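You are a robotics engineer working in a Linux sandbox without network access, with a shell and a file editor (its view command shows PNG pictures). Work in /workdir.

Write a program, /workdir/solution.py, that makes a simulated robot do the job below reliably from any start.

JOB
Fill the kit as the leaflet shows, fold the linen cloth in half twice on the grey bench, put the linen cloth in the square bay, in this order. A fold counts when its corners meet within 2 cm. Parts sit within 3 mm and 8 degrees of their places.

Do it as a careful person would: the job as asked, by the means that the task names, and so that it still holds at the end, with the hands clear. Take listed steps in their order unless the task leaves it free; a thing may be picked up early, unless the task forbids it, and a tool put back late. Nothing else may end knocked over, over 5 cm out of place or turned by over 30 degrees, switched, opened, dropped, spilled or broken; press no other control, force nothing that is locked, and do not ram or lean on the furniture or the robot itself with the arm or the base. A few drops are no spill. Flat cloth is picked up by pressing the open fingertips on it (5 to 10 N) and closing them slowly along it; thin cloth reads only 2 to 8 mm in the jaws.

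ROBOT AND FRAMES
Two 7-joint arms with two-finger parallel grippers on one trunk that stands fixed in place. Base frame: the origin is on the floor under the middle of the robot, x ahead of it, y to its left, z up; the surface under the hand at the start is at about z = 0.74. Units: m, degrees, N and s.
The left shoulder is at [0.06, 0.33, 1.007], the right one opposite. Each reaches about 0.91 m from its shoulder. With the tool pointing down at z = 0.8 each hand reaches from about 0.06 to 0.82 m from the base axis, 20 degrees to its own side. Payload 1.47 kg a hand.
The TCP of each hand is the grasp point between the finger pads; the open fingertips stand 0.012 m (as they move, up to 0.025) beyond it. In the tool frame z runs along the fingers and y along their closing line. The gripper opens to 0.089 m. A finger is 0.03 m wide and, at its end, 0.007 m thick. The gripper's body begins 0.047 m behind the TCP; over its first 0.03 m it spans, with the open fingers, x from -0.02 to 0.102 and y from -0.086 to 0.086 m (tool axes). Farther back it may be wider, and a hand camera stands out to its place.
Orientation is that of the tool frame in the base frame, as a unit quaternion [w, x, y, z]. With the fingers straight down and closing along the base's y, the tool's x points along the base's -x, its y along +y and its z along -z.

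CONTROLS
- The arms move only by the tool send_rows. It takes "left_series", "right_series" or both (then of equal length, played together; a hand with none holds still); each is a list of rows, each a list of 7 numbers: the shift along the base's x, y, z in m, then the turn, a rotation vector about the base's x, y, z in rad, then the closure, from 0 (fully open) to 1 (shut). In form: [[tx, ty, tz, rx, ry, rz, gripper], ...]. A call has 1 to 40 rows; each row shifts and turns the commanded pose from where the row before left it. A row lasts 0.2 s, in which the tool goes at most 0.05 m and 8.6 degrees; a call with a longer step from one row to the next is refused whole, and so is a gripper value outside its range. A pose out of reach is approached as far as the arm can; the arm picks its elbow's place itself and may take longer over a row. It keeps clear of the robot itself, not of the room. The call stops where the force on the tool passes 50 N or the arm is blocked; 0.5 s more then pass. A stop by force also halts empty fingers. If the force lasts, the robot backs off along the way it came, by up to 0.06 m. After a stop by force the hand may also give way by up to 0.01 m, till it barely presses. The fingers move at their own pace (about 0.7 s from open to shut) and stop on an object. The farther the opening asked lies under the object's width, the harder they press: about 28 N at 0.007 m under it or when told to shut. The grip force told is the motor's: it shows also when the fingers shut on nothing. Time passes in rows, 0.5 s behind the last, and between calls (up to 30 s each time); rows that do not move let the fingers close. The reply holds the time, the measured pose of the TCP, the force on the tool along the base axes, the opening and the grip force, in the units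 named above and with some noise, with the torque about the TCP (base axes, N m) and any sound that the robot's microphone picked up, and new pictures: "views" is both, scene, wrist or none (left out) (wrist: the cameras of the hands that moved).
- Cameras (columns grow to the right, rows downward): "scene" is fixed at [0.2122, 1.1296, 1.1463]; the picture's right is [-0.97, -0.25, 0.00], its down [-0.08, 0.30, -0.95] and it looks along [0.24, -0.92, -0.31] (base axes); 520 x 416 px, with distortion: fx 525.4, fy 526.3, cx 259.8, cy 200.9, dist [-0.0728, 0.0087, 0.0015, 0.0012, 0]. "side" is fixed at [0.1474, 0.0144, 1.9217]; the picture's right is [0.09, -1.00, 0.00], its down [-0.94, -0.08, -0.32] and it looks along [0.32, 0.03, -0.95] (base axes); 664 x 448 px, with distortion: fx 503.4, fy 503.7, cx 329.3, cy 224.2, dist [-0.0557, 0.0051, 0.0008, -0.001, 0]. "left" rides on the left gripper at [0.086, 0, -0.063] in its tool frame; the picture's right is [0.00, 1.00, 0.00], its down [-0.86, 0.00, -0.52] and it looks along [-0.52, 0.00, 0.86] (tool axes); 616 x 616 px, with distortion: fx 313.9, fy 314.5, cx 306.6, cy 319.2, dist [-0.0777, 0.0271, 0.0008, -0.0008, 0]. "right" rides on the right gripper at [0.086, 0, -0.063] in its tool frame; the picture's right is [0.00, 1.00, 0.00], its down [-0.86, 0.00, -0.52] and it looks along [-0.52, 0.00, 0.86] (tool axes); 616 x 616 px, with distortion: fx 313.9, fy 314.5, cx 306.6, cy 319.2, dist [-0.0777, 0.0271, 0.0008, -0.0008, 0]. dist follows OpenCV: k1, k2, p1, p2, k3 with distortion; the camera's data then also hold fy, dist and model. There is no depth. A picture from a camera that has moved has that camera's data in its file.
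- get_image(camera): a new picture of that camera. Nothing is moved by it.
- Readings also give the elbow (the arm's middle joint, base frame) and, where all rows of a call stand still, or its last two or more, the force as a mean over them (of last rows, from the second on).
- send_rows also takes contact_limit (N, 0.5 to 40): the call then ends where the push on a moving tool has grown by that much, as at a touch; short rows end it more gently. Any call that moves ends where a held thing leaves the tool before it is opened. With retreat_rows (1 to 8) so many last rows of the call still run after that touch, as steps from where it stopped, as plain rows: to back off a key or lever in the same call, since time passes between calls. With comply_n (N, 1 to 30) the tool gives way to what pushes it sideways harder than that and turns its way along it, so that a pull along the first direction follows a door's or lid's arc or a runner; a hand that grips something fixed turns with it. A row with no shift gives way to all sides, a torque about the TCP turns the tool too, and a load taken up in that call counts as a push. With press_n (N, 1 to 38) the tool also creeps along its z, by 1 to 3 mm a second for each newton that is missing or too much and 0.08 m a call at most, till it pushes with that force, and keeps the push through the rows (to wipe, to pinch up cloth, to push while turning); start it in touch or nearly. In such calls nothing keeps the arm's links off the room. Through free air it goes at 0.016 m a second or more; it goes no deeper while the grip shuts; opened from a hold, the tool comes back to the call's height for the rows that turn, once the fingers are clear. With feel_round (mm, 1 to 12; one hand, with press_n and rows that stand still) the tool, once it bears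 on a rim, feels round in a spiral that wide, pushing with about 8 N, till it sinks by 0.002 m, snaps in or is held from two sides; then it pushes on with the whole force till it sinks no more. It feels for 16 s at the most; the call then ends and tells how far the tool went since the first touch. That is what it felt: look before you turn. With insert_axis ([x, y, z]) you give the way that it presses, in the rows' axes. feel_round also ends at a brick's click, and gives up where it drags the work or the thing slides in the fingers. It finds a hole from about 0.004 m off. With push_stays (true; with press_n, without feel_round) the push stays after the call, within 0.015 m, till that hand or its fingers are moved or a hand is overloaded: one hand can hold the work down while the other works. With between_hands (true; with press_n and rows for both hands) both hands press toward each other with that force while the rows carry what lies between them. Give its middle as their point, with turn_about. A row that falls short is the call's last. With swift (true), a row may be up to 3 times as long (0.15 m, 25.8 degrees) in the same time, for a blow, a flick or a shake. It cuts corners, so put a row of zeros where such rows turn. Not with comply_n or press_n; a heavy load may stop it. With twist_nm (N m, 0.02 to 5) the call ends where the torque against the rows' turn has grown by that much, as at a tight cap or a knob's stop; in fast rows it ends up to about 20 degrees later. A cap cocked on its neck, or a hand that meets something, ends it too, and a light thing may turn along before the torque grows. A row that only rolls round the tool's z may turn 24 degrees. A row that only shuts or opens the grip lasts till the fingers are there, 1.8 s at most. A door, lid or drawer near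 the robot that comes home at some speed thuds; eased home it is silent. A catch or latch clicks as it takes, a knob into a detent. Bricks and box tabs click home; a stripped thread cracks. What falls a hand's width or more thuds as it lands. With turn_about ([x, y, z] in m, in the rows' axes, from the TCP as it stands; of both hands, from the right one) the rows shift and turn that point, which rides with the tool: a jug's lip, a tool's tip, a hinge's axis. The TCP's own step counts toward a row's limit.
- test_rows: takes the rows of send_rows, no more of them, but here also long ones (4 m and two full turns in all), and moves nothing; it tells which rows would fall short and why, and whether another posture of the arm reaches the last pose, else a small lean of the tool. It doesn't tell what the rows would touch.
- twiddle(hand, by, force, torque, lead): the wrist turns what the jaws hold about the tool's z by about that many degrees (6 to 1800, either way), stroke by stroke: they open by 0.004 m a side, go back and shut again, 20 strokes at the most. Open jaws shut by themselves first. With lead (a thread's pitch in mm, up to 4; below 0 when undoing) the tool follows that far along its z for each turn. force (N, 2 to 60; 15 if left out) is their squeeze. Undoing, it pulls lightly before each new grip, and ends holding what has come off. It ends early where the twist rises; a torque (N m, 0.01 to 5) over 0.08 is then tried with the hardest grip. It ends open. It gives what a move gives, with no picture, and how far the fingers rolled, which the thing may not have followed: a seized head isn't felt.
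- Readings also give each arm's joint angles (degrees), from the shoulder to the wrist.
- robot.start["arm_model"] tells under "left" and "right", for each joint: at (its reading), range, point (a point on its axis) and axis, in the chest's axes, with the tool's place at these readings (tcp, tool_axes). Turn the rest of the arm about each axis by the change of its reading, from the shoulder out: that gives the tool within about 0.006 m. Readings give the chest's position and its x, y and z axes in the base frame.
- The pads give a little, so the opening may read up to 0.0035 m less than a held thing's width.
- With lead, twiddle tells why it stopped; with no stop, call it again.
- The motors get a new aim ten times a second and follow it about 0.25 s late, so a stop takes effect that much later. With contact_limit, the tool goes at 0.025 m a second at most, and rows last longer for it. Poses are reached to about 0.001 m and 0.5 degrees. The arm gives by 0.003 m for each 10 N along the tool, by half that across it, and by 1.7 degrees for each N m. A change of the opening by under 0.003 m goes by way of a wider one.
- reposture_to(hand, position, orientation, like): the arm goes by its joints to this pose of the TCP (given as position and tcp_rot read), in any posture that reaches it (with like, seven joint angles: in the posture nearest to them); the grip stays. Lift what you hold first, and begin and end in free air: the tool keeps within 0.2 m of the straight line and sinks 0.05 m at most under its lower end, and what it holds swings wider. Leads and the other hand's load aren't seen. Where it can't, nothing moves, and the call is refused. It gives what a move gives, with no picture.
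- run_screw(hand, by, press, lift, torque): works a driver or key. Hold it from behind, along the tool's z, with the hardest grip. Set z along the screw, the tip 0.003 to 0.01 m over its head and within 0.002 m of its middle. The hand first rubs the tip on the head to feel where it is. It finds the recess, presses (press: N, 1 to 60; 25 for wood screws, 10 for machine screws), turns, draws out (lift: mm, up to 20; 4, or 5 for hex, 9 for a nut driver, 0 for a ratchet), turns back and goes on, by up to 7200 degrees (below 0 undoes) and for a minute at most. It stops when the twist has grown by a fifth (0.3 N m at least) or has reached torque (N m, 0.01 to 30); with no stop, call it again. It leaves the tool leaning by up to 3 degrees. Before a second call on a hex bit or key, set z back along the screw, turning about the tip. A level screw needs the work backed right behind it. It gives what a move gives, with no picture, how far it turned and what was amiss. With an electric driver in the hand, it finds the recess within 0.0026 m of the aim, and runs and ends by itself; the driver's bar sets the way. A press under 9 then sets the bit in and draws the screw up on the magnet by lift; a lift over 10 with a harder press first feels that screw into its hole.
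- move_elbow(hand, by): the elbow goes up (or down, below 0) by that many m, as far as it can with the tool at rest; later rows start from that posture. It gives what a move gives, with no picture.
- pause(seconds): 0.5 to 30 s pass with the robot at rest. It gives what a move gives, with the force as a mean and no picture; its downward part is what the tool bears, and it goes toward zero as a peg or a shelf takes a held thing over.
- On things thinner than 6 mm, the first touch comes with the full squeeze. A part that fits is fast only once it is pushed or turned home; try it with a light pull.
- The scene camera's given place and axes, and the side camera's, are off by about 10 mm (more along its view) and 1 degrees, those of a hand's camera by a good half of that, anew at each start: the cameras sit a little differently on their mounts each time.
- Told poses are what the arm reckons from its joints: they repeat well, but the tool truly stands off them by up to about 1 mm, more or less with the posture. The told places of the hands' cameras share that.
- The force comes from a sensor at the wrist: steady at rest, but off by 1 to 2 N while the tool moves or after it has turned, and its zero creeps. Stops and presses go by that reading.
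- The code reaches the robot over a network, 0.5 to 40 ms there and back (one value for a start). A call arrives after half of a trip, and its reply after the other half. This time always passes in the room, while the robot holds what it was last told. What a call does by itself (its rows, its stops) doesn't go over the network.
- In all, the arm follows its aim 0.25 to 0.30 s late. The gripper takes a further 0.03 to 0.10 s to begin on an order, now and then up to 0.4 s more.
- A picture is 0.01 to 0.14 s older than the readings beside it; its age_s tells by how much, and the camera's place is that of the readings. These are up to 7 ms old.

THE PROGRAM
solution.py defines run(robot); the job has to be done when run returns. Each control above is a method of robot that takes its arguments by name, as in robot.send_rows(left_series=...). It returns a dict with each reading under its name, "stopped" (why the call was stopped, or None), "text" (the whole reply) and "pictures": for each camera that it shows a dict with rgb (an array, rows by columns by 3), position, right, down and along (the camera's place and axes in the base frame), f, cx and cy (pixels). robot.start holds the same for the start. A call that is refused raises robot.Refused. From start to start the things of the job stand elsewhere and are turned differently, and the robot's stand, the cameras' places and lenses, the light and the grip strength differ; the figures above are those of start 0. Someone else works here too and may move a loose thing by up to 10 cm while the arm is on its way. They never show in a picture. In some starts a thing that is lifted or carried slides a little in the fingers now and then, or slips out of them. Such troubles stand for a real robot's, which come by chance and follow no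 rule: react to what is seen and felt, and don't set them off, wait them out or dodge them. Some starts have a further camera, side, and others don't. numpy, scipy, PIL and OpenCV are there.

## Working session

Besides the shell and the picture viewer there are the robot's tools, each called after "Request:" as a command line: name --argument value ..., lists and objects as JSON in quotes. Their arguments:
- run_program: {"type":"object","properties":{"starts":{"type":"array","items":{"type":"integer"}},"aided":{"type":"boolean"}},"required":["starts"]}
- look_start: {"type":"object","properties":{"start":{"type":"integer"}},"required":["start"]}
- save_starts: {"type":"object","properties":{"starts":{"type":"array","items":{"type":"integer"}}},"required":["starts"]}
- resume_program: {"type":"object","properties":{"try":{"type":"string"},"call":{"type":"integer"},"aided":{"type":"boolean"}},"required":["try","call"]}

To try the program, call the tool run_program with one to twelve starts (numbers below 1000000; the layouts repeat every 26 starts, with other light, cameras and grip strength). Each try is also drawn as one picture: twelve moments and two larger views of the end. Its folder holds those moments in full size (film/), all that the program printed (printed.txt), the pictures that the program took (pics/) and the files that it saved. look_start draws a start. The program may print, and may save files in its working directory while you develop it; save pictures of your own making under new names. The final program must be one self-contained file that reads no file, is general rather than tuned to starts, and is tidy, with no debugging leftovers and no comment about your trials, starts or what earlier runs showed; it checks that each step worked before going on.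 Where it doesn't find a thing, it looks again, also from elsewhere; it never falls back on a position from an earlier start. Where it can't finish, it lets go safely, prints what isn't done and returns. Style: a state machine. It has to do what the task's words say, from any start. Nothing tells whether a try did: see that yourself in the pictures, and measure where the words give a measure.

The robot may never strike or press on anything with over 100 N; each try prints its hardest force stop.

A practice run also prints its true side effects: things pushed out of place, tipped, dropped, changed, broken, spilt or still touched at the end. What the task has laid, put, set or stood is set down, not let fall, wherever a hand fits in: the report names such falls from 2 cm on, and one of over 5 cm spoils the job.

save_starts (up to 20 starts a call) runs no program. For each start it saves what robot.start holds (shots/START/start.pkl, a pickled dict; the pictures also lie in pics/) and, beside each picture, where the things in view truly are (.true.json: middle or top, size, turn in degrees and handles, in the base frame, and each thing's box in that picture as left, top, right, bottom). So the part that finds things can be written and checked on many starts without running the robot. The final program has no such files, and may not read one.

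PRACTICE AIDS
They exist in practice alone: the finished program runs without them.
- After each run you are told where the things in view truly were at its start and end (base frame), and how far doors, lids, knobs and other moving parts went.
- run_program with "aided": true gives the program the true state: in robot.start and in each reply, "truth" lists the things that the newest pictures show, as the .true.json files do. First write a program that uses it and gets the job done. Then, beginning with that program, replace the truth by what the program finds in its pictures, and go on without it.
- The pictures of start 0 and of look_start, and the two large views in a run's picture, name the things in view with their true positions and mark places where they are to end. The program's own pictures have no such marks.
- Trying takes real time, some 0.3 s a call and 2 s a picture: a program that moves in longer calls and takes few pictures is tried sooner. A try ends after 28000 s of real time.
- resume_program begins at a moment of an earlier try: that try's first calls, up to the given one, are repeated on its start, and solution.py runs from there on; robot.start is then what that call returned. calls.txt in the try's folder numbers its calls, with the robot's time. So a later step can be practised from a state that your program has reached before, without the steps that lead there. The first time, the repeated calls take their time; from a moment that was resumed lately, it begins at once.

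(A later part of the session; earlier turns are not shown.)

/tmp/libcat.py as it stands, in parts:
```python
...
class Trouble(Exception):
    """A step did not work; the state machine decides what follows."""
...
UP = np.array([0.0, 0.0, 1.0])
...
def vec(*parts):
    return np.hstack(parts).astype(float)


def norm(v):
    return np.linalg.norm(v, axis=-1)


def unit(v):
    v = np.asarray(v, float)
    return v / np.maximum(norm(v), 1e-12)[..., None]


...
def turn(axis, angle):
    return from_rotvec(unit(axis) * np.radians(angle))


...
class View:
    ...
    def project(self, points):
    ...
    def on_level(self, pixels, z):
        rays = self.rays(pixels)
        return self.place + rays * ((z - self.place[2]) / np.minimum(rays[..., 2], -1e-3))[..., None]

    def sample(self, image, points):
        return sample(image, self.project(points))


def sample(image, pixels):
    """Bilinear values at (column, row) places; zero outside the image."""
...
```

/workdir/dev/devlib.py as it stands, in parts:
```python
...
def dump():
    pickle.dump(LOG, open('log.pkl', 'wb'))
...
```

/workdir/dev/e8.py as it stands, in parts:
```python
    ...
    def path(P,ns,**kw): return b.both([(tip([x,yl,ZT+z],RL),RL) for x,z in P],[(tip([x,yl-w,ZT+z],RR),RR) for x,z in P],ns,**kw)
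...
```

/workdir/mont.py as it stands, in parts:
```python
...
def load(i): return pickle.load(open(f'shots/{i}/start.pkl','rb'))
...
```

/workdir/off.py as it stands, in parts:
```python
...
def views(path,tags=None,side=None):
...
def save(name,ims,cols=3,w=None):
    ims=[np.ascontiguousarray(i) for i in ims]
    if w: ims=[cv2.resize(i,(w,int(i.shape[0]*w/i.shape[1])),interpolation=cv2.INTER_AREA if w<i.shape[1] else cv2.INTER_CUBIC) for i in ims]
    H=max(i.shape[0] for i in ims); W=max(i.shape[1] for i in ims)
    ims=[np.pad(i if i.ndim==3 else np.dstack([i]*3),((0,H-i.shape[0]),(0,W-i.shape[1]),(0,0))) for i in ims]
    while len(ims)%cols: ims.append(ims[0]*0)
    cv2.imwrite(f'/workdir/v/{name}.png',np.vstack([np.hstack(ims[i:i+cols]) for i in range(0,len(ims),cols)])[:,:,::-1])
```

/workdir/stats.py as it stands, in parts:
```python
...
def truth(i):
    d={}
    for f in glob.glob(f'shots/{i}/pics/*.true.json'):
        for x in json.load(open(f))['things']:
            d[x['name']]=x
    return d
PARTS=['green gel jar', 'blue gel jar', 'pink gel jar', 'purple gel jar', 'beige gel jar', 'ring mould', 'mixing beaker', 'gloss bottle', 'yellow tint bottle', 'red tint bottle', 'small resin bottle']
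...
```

View /workdir/v/a.png

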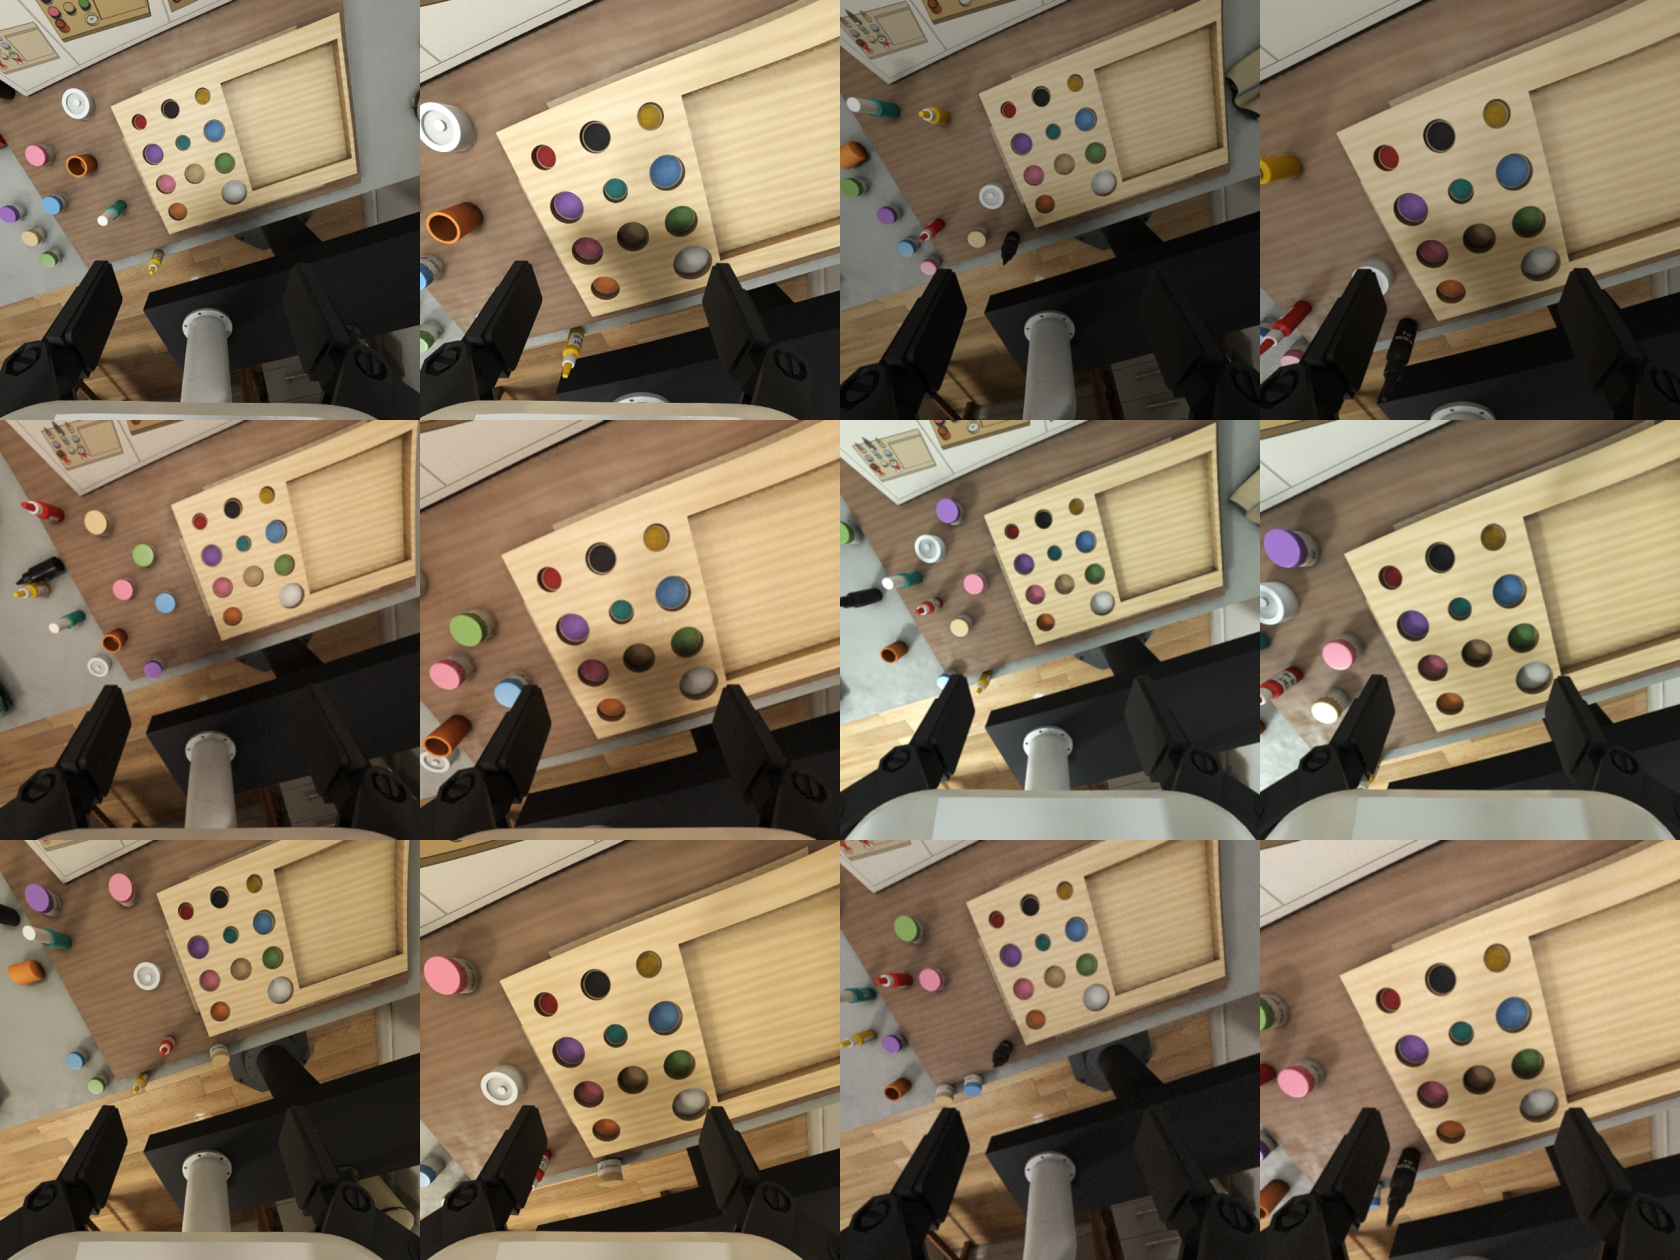

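```bash
cd /workdir; cat > src/d_kit.py <<'E'
# --------------------------------------------------------------------------
# The kit, its parts and the bench around it
# --------------------------------------------------------------------------
# Places are in the kit's frame: origin under its middle, x away from the robot.

BENCH_Z = 0.740
BOARD_Z = 0.752
FLOOR_Z = 0.757
RIM_Z = 0.772
KIT_HALF = (0.118, 0.178)
BAY_MIDDLE = (0.0, -0.083)
BAY_HALF = 0.087
WOOD = (215, 185, 135)


@dataclass(frozen=True)
class Part:
    name: str
    colour: tuple
    row: int
    column: int
    pocket_radius: float

    @property
    def pocket(self):
        return 0.081 - 0.054 * self.row, 0.1445 - 0.054 * self.column


LEAFLET = (
    Part("yellow tint bottle", (170, 130, 30), 0, 2, 0.012),
    Part("small resin bottle", (45, 38, 38), 0, 1, 0.0145),
    Part("red tint bottle", (145, 35, 32), 0, 0, 0.012),
    Part("blue gel jar", (85, 125, 165), 1, 2, 0.0175),
    Part("gloss bottle", (45, 105, 95), 1, 1, 0.0125),
    Part("purple gel jar", (120, 75, 145), 1, 0, 0.0175),
    Part("green gel jar", (100, 130, 65), 2, 2, 0.0175),
    Part("beige gel jar", (160, 130, 90), 2, 1, 0.0175),
    Part("pink gel jar", (180, 95, 110), 2, 0, 0.0175),
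    Part("ring mould", (160, 150, 140), 3, 2, 0.0225),
    Part("mixing beaker", (160, 85, 35), 3, 0, 0.0175),
)


@dataclass
class Kit:
    """Where the kit stands."""
    middle: np.ndarray
    yaw: float

    def to_base(self, points):
        return np.asarray(points, float) @ turn(UP, self.yaw).T + vec(self.middle, 0.0)

    def from_base(self, points):
        return (np.asarray(points, float) - vec(self.middle, 0.0)) @ turn(UP, self.yaw)

    def at(self, x, y, z):
        return self.to_base(vec(x, y, z))


def level_grid(xs, ys, z):
    """Points of a level, laid out like an image with x along its rows' index."""
    x, y = np.meshgrid(xs, ys, indexing="ij")
    return np.stack([x, y, np.full_like(x, z)], -1)


def circle(count):
    angles = np.arange(count) * 2 * np.pi / count
    return np.column_stack([np.cos(angles), np.sin(angles), np.zeros(count)])


def tones(rgb):
    """Brightness and two colour axes, in which a colour cast is a mere offset."""
    red, green, blue = np.moveaxis(np.log(np.asarray(rgb, np.float32) + 12.0), -1, 0)
    return np.stack([(red + green + blue) / 3.0, 2.0 * (red - green), 2.0 * (blue - green)], -1)


def match_pockets(view, parts, around, radius):
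    """Best match of the pockets' pattern near a place: its score, the kit and the level it seems to be at."""
    cell, middle = 0.002, vec(0.0, 0.09, 0.0)
    model = level_grid(np.arange(-52, 53) * cell, np.arange(-39, 40) * cell, 0.0)
    steps = np.arange(-radius - 0.11, radius + 0.11, cell)
    picture, best = tones(view.rgb), (-1.0, None, None)
    for level in RIM_Z + np.arange(-0.015, 0.016, 0.006):
        ground = level_grid(around[0] + steps, around[1] + steps, level)
        flat = view.sample(picture, ground)
        for yaw in range(-12, 13, 4):
            points = model @ turn(UP, yaw) + middle
            pattern = np.full(model.shape, WOOD, np.float32)
            for part in parts:
                pattern[norm(points[..., :2] - part.pocket) < part.pocket_radius] = part.colour
            scores = cv2.matchTemplate(flat, tones(pattern), cv2.TM_CCOEFF_NORMED)
            _, score, _, (column, row) = cv2.minMaxLoc(scores)
            if score > best[0]:
                best = score, Kit((ground[row + 52, column + 39] - turn(UP, yaw) @ middle)[:2], yaw), level
    return best


def rim_pixels(view, parts, kit, level, reach):
    """Where the pockets' rims show: the pixels, and for each its pocket as x, y and radius."""
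    outward, offsets = circle(32), np.arange(-reach, reach + 1e-6, 0.0002)
    picture = cv2.GaussianBlur(view.rgb.astype(np.float32), (0, 0), 0.6)
    pixels, pockets = [], []
    for part in parts:
        centre = vec(part.pocket, level)
        spokes = kit.to_base(centre + outward[:, None] * (part.pocket_radius + offsets)[:, None])
        profiles = view.sample(picture, spokes)
        rise = np.gradient(profiles @ vec(0.5, 0.5, 0.0), axis=1)
        for spoke, slope, profile in zip(spokes, rise, profiles):
            peaks = [i for i in range(1, len(slope) - 1)
                     if slope[i - 1] <= slope[i] > slope[i + 1] and slope[i] > max(1.5, 0.4 * slope.max())]
            if peaks and profile[-1, 0] > 50:
                near = np.clip(slope - 0.6 * slope[peaks[-1]], 0, None) * (abs(np.arange(len(slope)) - peaks[-1]) < 5)
                pixels.append(view.project(near @ spoke / near.sum()))
                pockets.append(vec(part.pocket, part.pocket_radius))
    return np.reshape(pixels, (-1, 2)), np.reshape(pockets, (-1, 3))


def rim_misses(view, kit, pixels, pockets):
    return norm(kit.from_base(view.on_level(pixels, RIM_Z))[:, :2] - pockets[:, :2]) - pockets[:, 2]


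def calibrate(views, around):
    """Fit the kit's place and the camera's mounting error to pictures of the empty pockets."""
    def apply(values):
        for view in views:
            view.calibrate(values[3:])
        return Kit(values[:2], np.degrees(values[2]))

    def misses(values):
        kit = apply(values)
        return 1000.0 * vec(*[rim_misses(view, kit, *rim) for view, rim in zip(views, rims)], values[3:] / 100.0)

    rims = []
    for view in views:
        score, kit, level = match_pockets(view, LEAFLET, around, 0.03)
        if score < 0.55:
            raise Trouble("the kit's pockets do not show")
        rims.append(rim_pixels(view, LEAFLET, kit, level, 0.005))
    values = vec(kit.middle, np.radians(kit.yaw), np.zeros(6))
    for reach in (0.002, 0.002, None):
        values = least_squares(misses, values, loss="soft_l1", f_scale=0.2, x_scale=0.001).x
        kit = apply(values)
        if reach:
            rims = [rim_pixels(view, LEAFLET, kit, RIM_Z, reach) for view in views]
    if np.median(abs(misses(values))) > 0.5:
        raise Trouble("the pictures of the kit do not agree")
    return apply(values), values[3:]


E
cat > /tmp/g.py <<'E'
import sys,time; sys.path.insert(0,'/workdir')
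from off import *
acc={p.name:[] for p in LEAFLET}
for run in sorted(glob.glob('runs/017_start*'))+sorted(glob.glob('runs/016_start*')):
    V=views(run+'/log.pkl',['over','lkit']); K=np.array(V[-1].truth['class kit']['centre'])
    t=time.time()
    s,kit,lev=match_pockets(V[0],LEAFLET,(0.45,0.15),0.25); t1=time.time()-t
    if V[0].tag=='over': V=V[1:]
    kit2,err=calibrate(V,kit.at(0,0.09,0))
    m=[rim_misses(v,kit2,*rim_pixels(v,LEAFLET,kit2,RIM_Z,0.002)) for v in V]
    print(run,round(s,2),kit.middle-K[:2],kit.yaw,'|',(kit2.middle-K[:2])*1000,round(kit2.yaw,2),err[:3]*1000,np.degrees(err[3:]),[round(np.median(abs(x))*1000,2) for x in m],round(t1,1),round(time.time()-t,1))
    for v in V:
      for p in LEAFLET:
        px,pk=rim_pixels(v,[p],kit2,RIM_Z,0.002)
        if len(px)<24: continue
        q=kit2.from_base(v.on_level(px,RIM_Z))[:,:2]
        r=least_squares(lambda a:1000*(norm(q-a[:2])-a[2]),pk[0],loss='soft_l1',f_scale=0.1).x
        acc[p.name].append(r)
for n,a in acc.items(): print(n,np.median(a,0)*1000,np.std(a,0)*1000,len(a))
E
python3 /tmp/g.py
```

```text
runs/017_start1 0.83 [0.006 0.003] 0 | [-1.5568  1.073 ] -1.79 [ 6.7528  1.0193 -1.836 ] [-0.3868 -0.8346  0.9943] [np.float64(0.11), np.float64(0.11), np.float64(0.11)] 1.0 2.5
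runs/017_start14 0.86 [ 0.004 -0.001] 0 | [1.3512 1.4876] 1.49 [-4.0073 -0.1824  5.2262] [-0.5175  0.771  -1.2145] [np.float64(0.12), np.float64(0.07), np.float64(0.11)] 0.9 2.4
runs/017_start18 0.86 [0.    0.001] 0 | [-1.9026  1.2363] -1.04 [ 0.5761  0.6304 -1.9439] [ 0.0062 -0.382   0.988 ] [np.float64(0.18), np.float64(0.11), np.float64(0.16)] 0.9 2.4
runs/017_start21 0.82 [ 0.002 -0.003] 0 | [-3.4971 -0.9027] -2.09 [  2.5042   2.0631 -10.4181] [-0.5422 -0.6251  1.3062] [np.float64(0.18), np.float64(0.17), np.float64(0.2)] 0.9 2.4
runs/017_start24 0.84 [-0.004  0.005] 0 | [-2.8375  0.7121] -1.23 [ 5.1968 -2.339  -9.255 ] [-0.289  -0.3288  0.806 ] [np.float64(0.1), np.float64(0.08), np.float64(0.11)] 0.8 2.2
runs/017_start25 0.85 [ 0.    -0.001] 0 | [ 0.761  -0.5251] 0.46 [-2.2383 -0.5146  0.3422] [-0.0094  0.1853 -0.5637] [np.float64(0.2), np.float64(0.16), np.float64(0.22)] 0.9 2.3
runs/016_start2 0.76 [ 0.    -0.007] 0 | [0.4985 1.7481] 0.53 [ -2.4526  -1.7182 -12.4917] [ 0.3109  0.0597 -0.4149] [np.float64(0.3), np.float64(0.22), np.float64(0.27)] 0.8 2.1
runs/016_start22 0.74 [-0.004  0.007] 0 | [0.4045 0.5102] -0.27 [4.3312 4.9471 3.0618] [-0.1894  0.4605  0.5461] [np.float64(0.19), np.float64(0.13), np.float64(0.14)] 0.7 1.8
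runs/016_start5 0.76 [ 0.004 -0.001] 0 | [0.3581 0.168 ] -0.25 [ -1.2054   4.122  -10.0939] [-0.0192 -0.2856  0.3315] [np.float64(0.17), np.float64(0.09), np.float64(0.15)] 0.7 1.7
yellow tint bottle [80.9732 36.507  11.9999] [0.106  0.1247 0.0825] 27
small resin bottle [81.0528 90.5389 14.3707] [0.1179 0.1617 0.0714] 27
red tint bottle [ 81.0468 144.5102  11.9424] [0.132  0.148  0.0829] 27
blue gel jar [26.9953 36.471  17.4602] [0.0943 0.0918 0.0808] 27
gloss bottle [26.9946 90.5012 12.4156] [0.07   0.0711 0.0757] 27
purple gel jar [ 27.0147 144.4602  17.4334] [0.0932 0.094  0.0758] 27
green gel jar [-27.0216  36.5089  17.4635] [0.1049 0.1016 0.0801] 27
beige gel jar [-27.0304  90.4735  17.4668] [0.0907 0.0744 0.0643] 27
pink gel jar [-27.0135 144.5146  17.467 ] [0.0937 0.1171 0.0714] 27
ring mould [-80.9835  36.4505  22.5677] [0.1443 0.1489 0.095 ] 27
mixing beaker [-81.0188 144.5416  17.383 ] [0.0938 0.1227 0.0656] 27
```

```bash
cd /workdir; cat > /tmp/g.py <<'E'
import sys,time; sys.path.insert(0,'/workdir')
from off import *
for run in sorted(glob.glob('runs/017_start*')):
    V=views(run+'/log.pkl',['over','lkit','parts']); K=np.array(V[-1].truth['class kit']['centre'])
    for sel in ([0,1,2,3],[0,1,2,3,5],[1,2,3,4,5],[0,1,3,4]):
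      try:
        W=[V[i] for i in sel]
        for v in V: v.calibrate(np.zeros(6))
        kit2,err=calibrate(W,K+[0,0.09,0])
        m=[rim_misses(v,kit2,*rim_pixels(v,LEAFLET,kit2,RIM_Z,0.002)) for v in W]
        print(run[-8:],sel,(kit2.at(0,0.09,0)[:2]-K[:2]-[0,0.09])*1000,round(kit2.yaw,2),err[:3]*1000,np.degrees(err[3:]),np.array([round(np.median(abs(x))*1000,2) for x in m]))
      except Trouble as e: print(e)
E
python3 /tmp/g.py
```

```text
Traceback (most recent call last):
  File "/tmp/g.py", line 4, in <module>
    V=views(run+'/log.pkl',['over','lkit','parts']); K=np.array(V[-1].truth['class kit']['centre'])
                                                                ~~~~~~~~~~~^^^^^^^^^^^^^
KeyError: 'class kit'
```

```bash
cd /workdir; sed -i "s/V\[-1\].truth/V[1].truth/" /tmp/g.py; python3 /tmp/g.py
```

```text
7_start1 [0, 1, 2, 3] [1.2518 1.0915] -0.48 [ 4.8391  0.5234 -1.7866] [-0.4797 -0.3618 -0.2205] [0.19 0.12 0.11 0.12]
7_start1 [0, 1, 2, 3, 5] [1.242  1.1491] 0.09 [ 3.2566  0.8849 -1.9898] [-0.3923  0.0194 -0.6985] [0.2  0.14 0.13 0.12 0.24]
the kit's pockets do not show
the kit's pockets do not show
_start14 [0, 1, 2, 3] [-0.9583  1.4274] -0.05 [-1.9052 -0.5972  5.2828] [-0.5929  0.2343  0.2081] [0.23 0.12 0.09 0.13]
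the kit's pockets do not show
the kit's pockets do not show
the kit's pockets do not show
_start18 [0, 1, 2, 3] [-0.2428  1.2367] -0.2 [-0.5561  0.6544 -1.9611] [ 0.0143 -0.0994  0.1938] [0.31 0.18 0.12 0.16]
_start18 [0, 1, 2, 3, 5] [-0.2355  1.2606] -0.02 [-0.9527  0.5342 -1.8268] [-0.0143 -0.0001  0.0475] [0.29 0.17 0.13 0.18 0.35]
the kit's pockets do not show
the kit's pockets do not show
_start21 [0, 1, 2, 3] [-0.2064 -0.8989] -0.22 [  0.1305   1.7294 -10.2844] [-0.6054 -0.0347 -0.4454] [0.32 0.19 0.18 0.2 ]
_start21 [0, 1, 2, 3, 5] [-0.1741 -0.8779] -0.04 [ -0.88     1.5232 -10.3866] [-0.6578  0.191  -0.5602] [0.38 0.21 0.19 0.2  0.41]
the kit's pockets do not show
the kit's pockets do not show
_start24 [0, 1, 2, 3] [-0.9199  0.7359] -0.16 [ 3.2932 -1.7239 -9.4011] [-0.1303  0.1112 -0.1868] [0.16 0.11 0.11 0.1 ]
_start24 [0, 1, 2, 3, 5] [-0.9232  0.7584] -0.01 [ 2.8981 -1.8245 -9.2896] [-0.1476  0.2115 -0.3233] [0.18 0.15 0.08 0.12 0.23]
the kit's pockets do not show
the kit's pockets do not show
_start25 [0, 1, 2, 3] [ 0.0207 -0.5402] -0.06 [-1.3852 -0.3319  0.3591] [ 0.0372 -0.0215 -0.0878] [0.31 0.2  0.16 0.21]
the kit's pockets do not show
the kit's pockets do not show
the kit's pockets do not show
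```

```bash
cd /workdir; cat >> off.py <<'E'
import os
def calibrated(run,tags=None):
    """left views of a survey run with calibration applied"""
    f=f'/workdir/runs/{run}/cal.pkl'
    V=views(run,side='left')
    if os.path.exists(f): mid,yaw,err=pickle.load(open(f,'rb')); kit=Kit(mid,yaw)
    else:
        W=[v for v in V if v.tag in('over','lkit')]; K=np.array(W[1].truth['class kit']['centre'])
        kit,err=calibrate(W,K+[0,0.09,0]); pickle.dump((kit.middle,kit.yaw,err),open(f,'wb'))
    T={}
    for v in V: v.calibrate(err); T.update(v.truth)
    return [v for v in V if not tags or v.tag in tags],kit,T
E
cat > /tmp/g.py <<'E'
import sys,time; sys.path.insert(0,'/workdir')
from off import *
C=[calibrated(r[5:]) for r in sorted(glob.glob('runs/017_start*'))]
ims=[]
for name in ['yellow tint bottle','small resin bottle','red tint bottle','gloss bottle','blue gel jar','ring mould','mixing beaker']:
    c=[]
    for V,kit,T in C:
        t=T[name]; p=np.array(t['centre'])
        if t['tilt']: continue
        for v in V:
            px=v.project(p); d=p-v.place
            if px.min()>50 and px[0]<566 and px[1]<350: c.append((np.hypot(*d[:2])/norm(d)**2,v,p,t))
    c.sort(key=lambda a:-a[0])
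    for _,v,p,t in c[:3:2]:
        d=unit((p-v.place)*[1,1,0]); side=np.cross(d,UP); b=p.copy(); b[2]=t['foot_top_z'][0]
        a,z=np.meshgrid(np.arange(-30,30,0.25)/1000,np.arange(105,-15,-0.25)/1000)
        im=v.sample(v.rgb,b+a[...,None]*side+z[...,None]*UP); im=np.ascontiguousarray((255*(im/255.)**0.7).astype(np.uint8))
        for k in range(0,101,10): cv2.line(im,(0,4*(105-k)),(25,4*(105-k)),(0,0,255),1); cv2.line(im,(215,4*(105-k)),(240,4*(105-k)),(0,0,255),1); cv2.line(im,(118,4*(105-k)),(122,4*(105-k)),(0,255,255),1)
        for k in range(-20,21,10): cv2.line(im,(4*(k+30),0),(4*(k+30),20),(0,0,255),1)
        ims.append(im)
save('a',ims,7)
E
python3 /tmp/g.py
```

```text
(no output)
```

View /workdir/v/a.png

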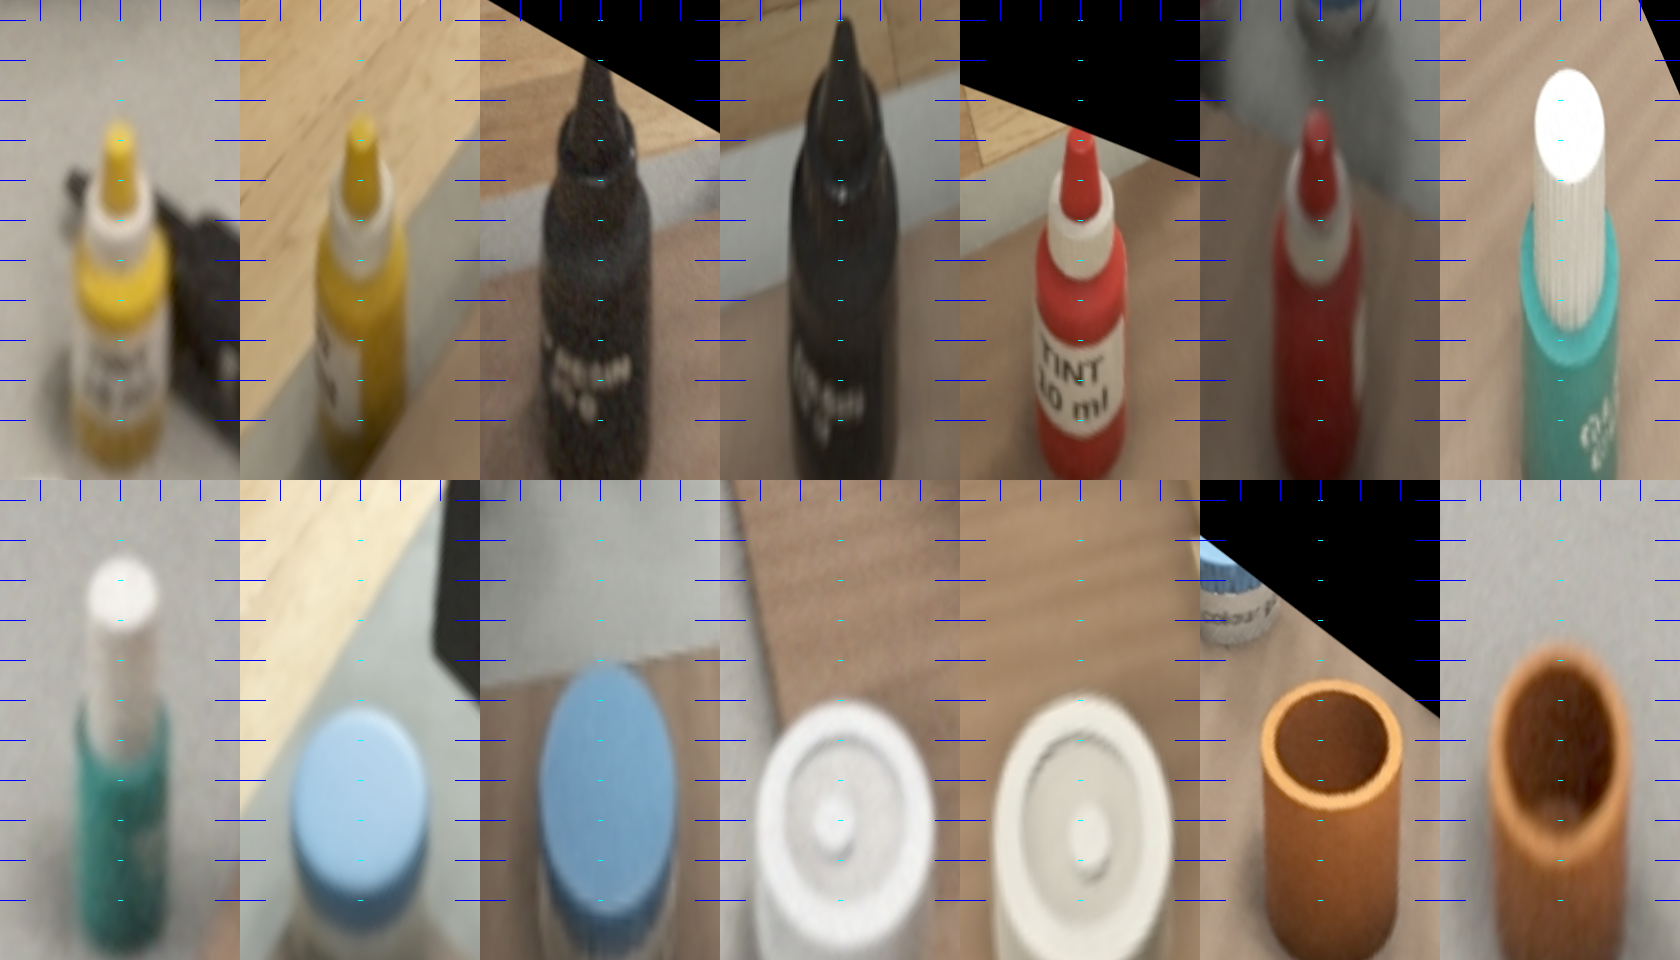

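```bash
cd /workdir; cat > /tmp/g.py <<'E'
import sys,time; sys.path.insert(0,'/workdir')
from off import *
from stats import PARTS
runs=[r[5:] for r in sorted(glob.glob('runs/017_start*'))+sorted(glob.glob('runs/016_start*'))]
S={}
for r in runs:
    V,kit,T=calibrated(r)
    wood=np.median([np.median(v.sample(tones(v.rgb),kit.to_base(level_grid([-0.054,0,0.054],np.arange(0.02,0.16,0.01),RIM_Z))).reshape(-1,3),0) for v in V if v.tag=='lkit'],0)
    print(r,wood)
    for v in V:
        if v.tag not in('parts','lkit','over'): continue
        f=tones(cv2.GaussianBlur(v.rgb,(0,0),1)); 
        bp=kit.to_base(level_grid(np.arange(-0.13,0.2,0.02),np.arange(0.2,0.38,0.02),BOARD_Z)).reshape(-1,3); px=v.project(bp); ok=(px.min(1)>5)&(px[:,0]<610)&(px[:,1]<380)
        if ok.sum()<30: continue
        ref=np.median(v.sample(f,bp[ok]),0); f=f-ref
        def add(n,p):
            px=v.project(p)
            if px.min()>5 and px[0]<610 and px[1]<380: S.setdefault(n,[]).append(sample(f,px))
        S.setdefault('ref',[]).append(ref-wood)
        for n in PARTS:
            t=T[n]; p=np.array(t['centre'])
            if t['tilt']: continue
            d=unit((v.place-p)*[1,1,0]); b=p*[1,1,0]+[0,0,t['foot_top_z'][0]]
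            if 'jar' in n: add(n,b+[0,0,0.029])
            elif 'ring' in n: add(n,b+[0,0,0.022]+d*0.018)
            elif 'beak' in n: add(n,b+[0,0,0.03]+d*0.017); add(n,b+[0,0,0.04]-d*0.005)
            elif 'resin' in n: add(n,b+[0,0,0.05]+d*0.013)
            else: add(n,b+[0,0,0.04]+d*0.010)
        for i in range(3):
            add('board',kit.at(np.random.uniform(-0.14,0.18),np.random.uniform(0.2,0.38),0.752)); add('bench',kit.at(np.random.uniform(-0.14,0.1),np.random.uniform(0.41,0.5),0.74)); 
        add('kit',kit.at(0.0,0.12,0.772))
im=np.full((800,1600,3),255,np.uint8)
col=dict(zip(PARTS,[(0,200,0),(0,100,255),(255,100,180),(150,0,255),(200,170,0),(0,0,0),(255,120,0),(0,170,170),(220,220,0),(255,0,0),(0,0,120)])); col.update(board=(120,70,30),bench=(150,150,150),kit=(230,200,150),ref=(255,255,255))
for n,a in S.items():
    a=np.array(a); print(n,len(a),np.median(a,0).round(2),np.percentile(a,10,0).round(2),np.percentile(a,90,0).round(2))
    for q in a:
        cv2.circle(im,(int(350+q[1]*150),int(450-q[2]*150)),3,col[n],-1); cv2.circle(im,(int(1150+q[1]*150),int(300-q[0]*250)),3,col[n],-1)
save('a',[im],1,1300)
E
python3 /tmp/g.py
```

```text
017_start1 [ 5.2441  0.2136 -0.486 ]
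017_start14 [ 4.9619  0.2225 -0.4968]
017_start18 [ 5.141   0.3435 -0.6084]
017_start21 [ 5.2494  0.154  -0.5083]
017_start24 [ 5.1656  0.3192 -0.6938]
017_start25 [ 5.1824  0.2805 -0.5148]
016_start2 [ 5.2846  0.2635 -0.5567]
016_start22 [ 5.2203  0.1679 -0.4042]
016_start5 [ 5.2301  0.2854 -0.4834]
ref 57 [-0.42  0.16  0.09] [-0.49  0.12  0.02] [-0.31  0.18  0.12]
blue gel jar 16 [ 0.36 -1.02  0.79] [ 0.04 -1.15  0.69] [ 0.52 -0.78  0.89]
pink gel jar 31 [0.48 0.37 0.6 ] [0.24 0.2  0.53] [0.58 0.47 0.64]
purple gel jar 35 [0.26 0.21 1.31] [0.02 0.01 1.07] [0.46 0.27 1.38]
beige gel jar 25 [ 0.47 -0.16 -0.09] [ 0.13 -0.24 -0.24] [ 0.57 -0.07  0.04]
ring mould 37 [ 0.64 -0.4   0.39] [ 0.46 -0.44  0.34] [ 0.72 -0.35  0.45]
mixing beaker 44 [-0.85  0.85 -0.76] [-1.44  0.64 -0.93] [-0.49  1.04 -0.48]
gloss bottle 35 [-0.39 -1.91  0.25] [-0.62 -2.06  0.2 ] [-0.06 -1.21  0.31]
board 118 [ 0.02 -0.    0.  ] [-0.48 -0.09 -0.04] [0.11 0.07 0.14]
bench 77 [ 0.19 -0.38  0.29] [-0.23 -0.41  0.19] [ 0.47 -0.22  0.36]
kit 45 [ 0.53 -0.19  0.01] [ 0.23 -0.24 -0.13] [ 0.62 -0.13  0.08]
yellow tint bottle 27 [-0.15  0.04 -2.25] [-0.34  0.   -2.5 ] [-0.    0.17 -1.89]
small resin bottle 28 [-1.26 -0.19  0.26] [-1.41 -0.33  0.14] [-0.9  -0.08  0.37]
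green gel jar 21 [ 0.2  -0.79 -0.56] [-0.13 -0.87 -0.72] [ 0.45 -0.61 -0.04]
red tint bottle 35 [-0.58  1.97  0.13] [-0.69  1.59  0.09] [-0.27  2.18  0.24]
```

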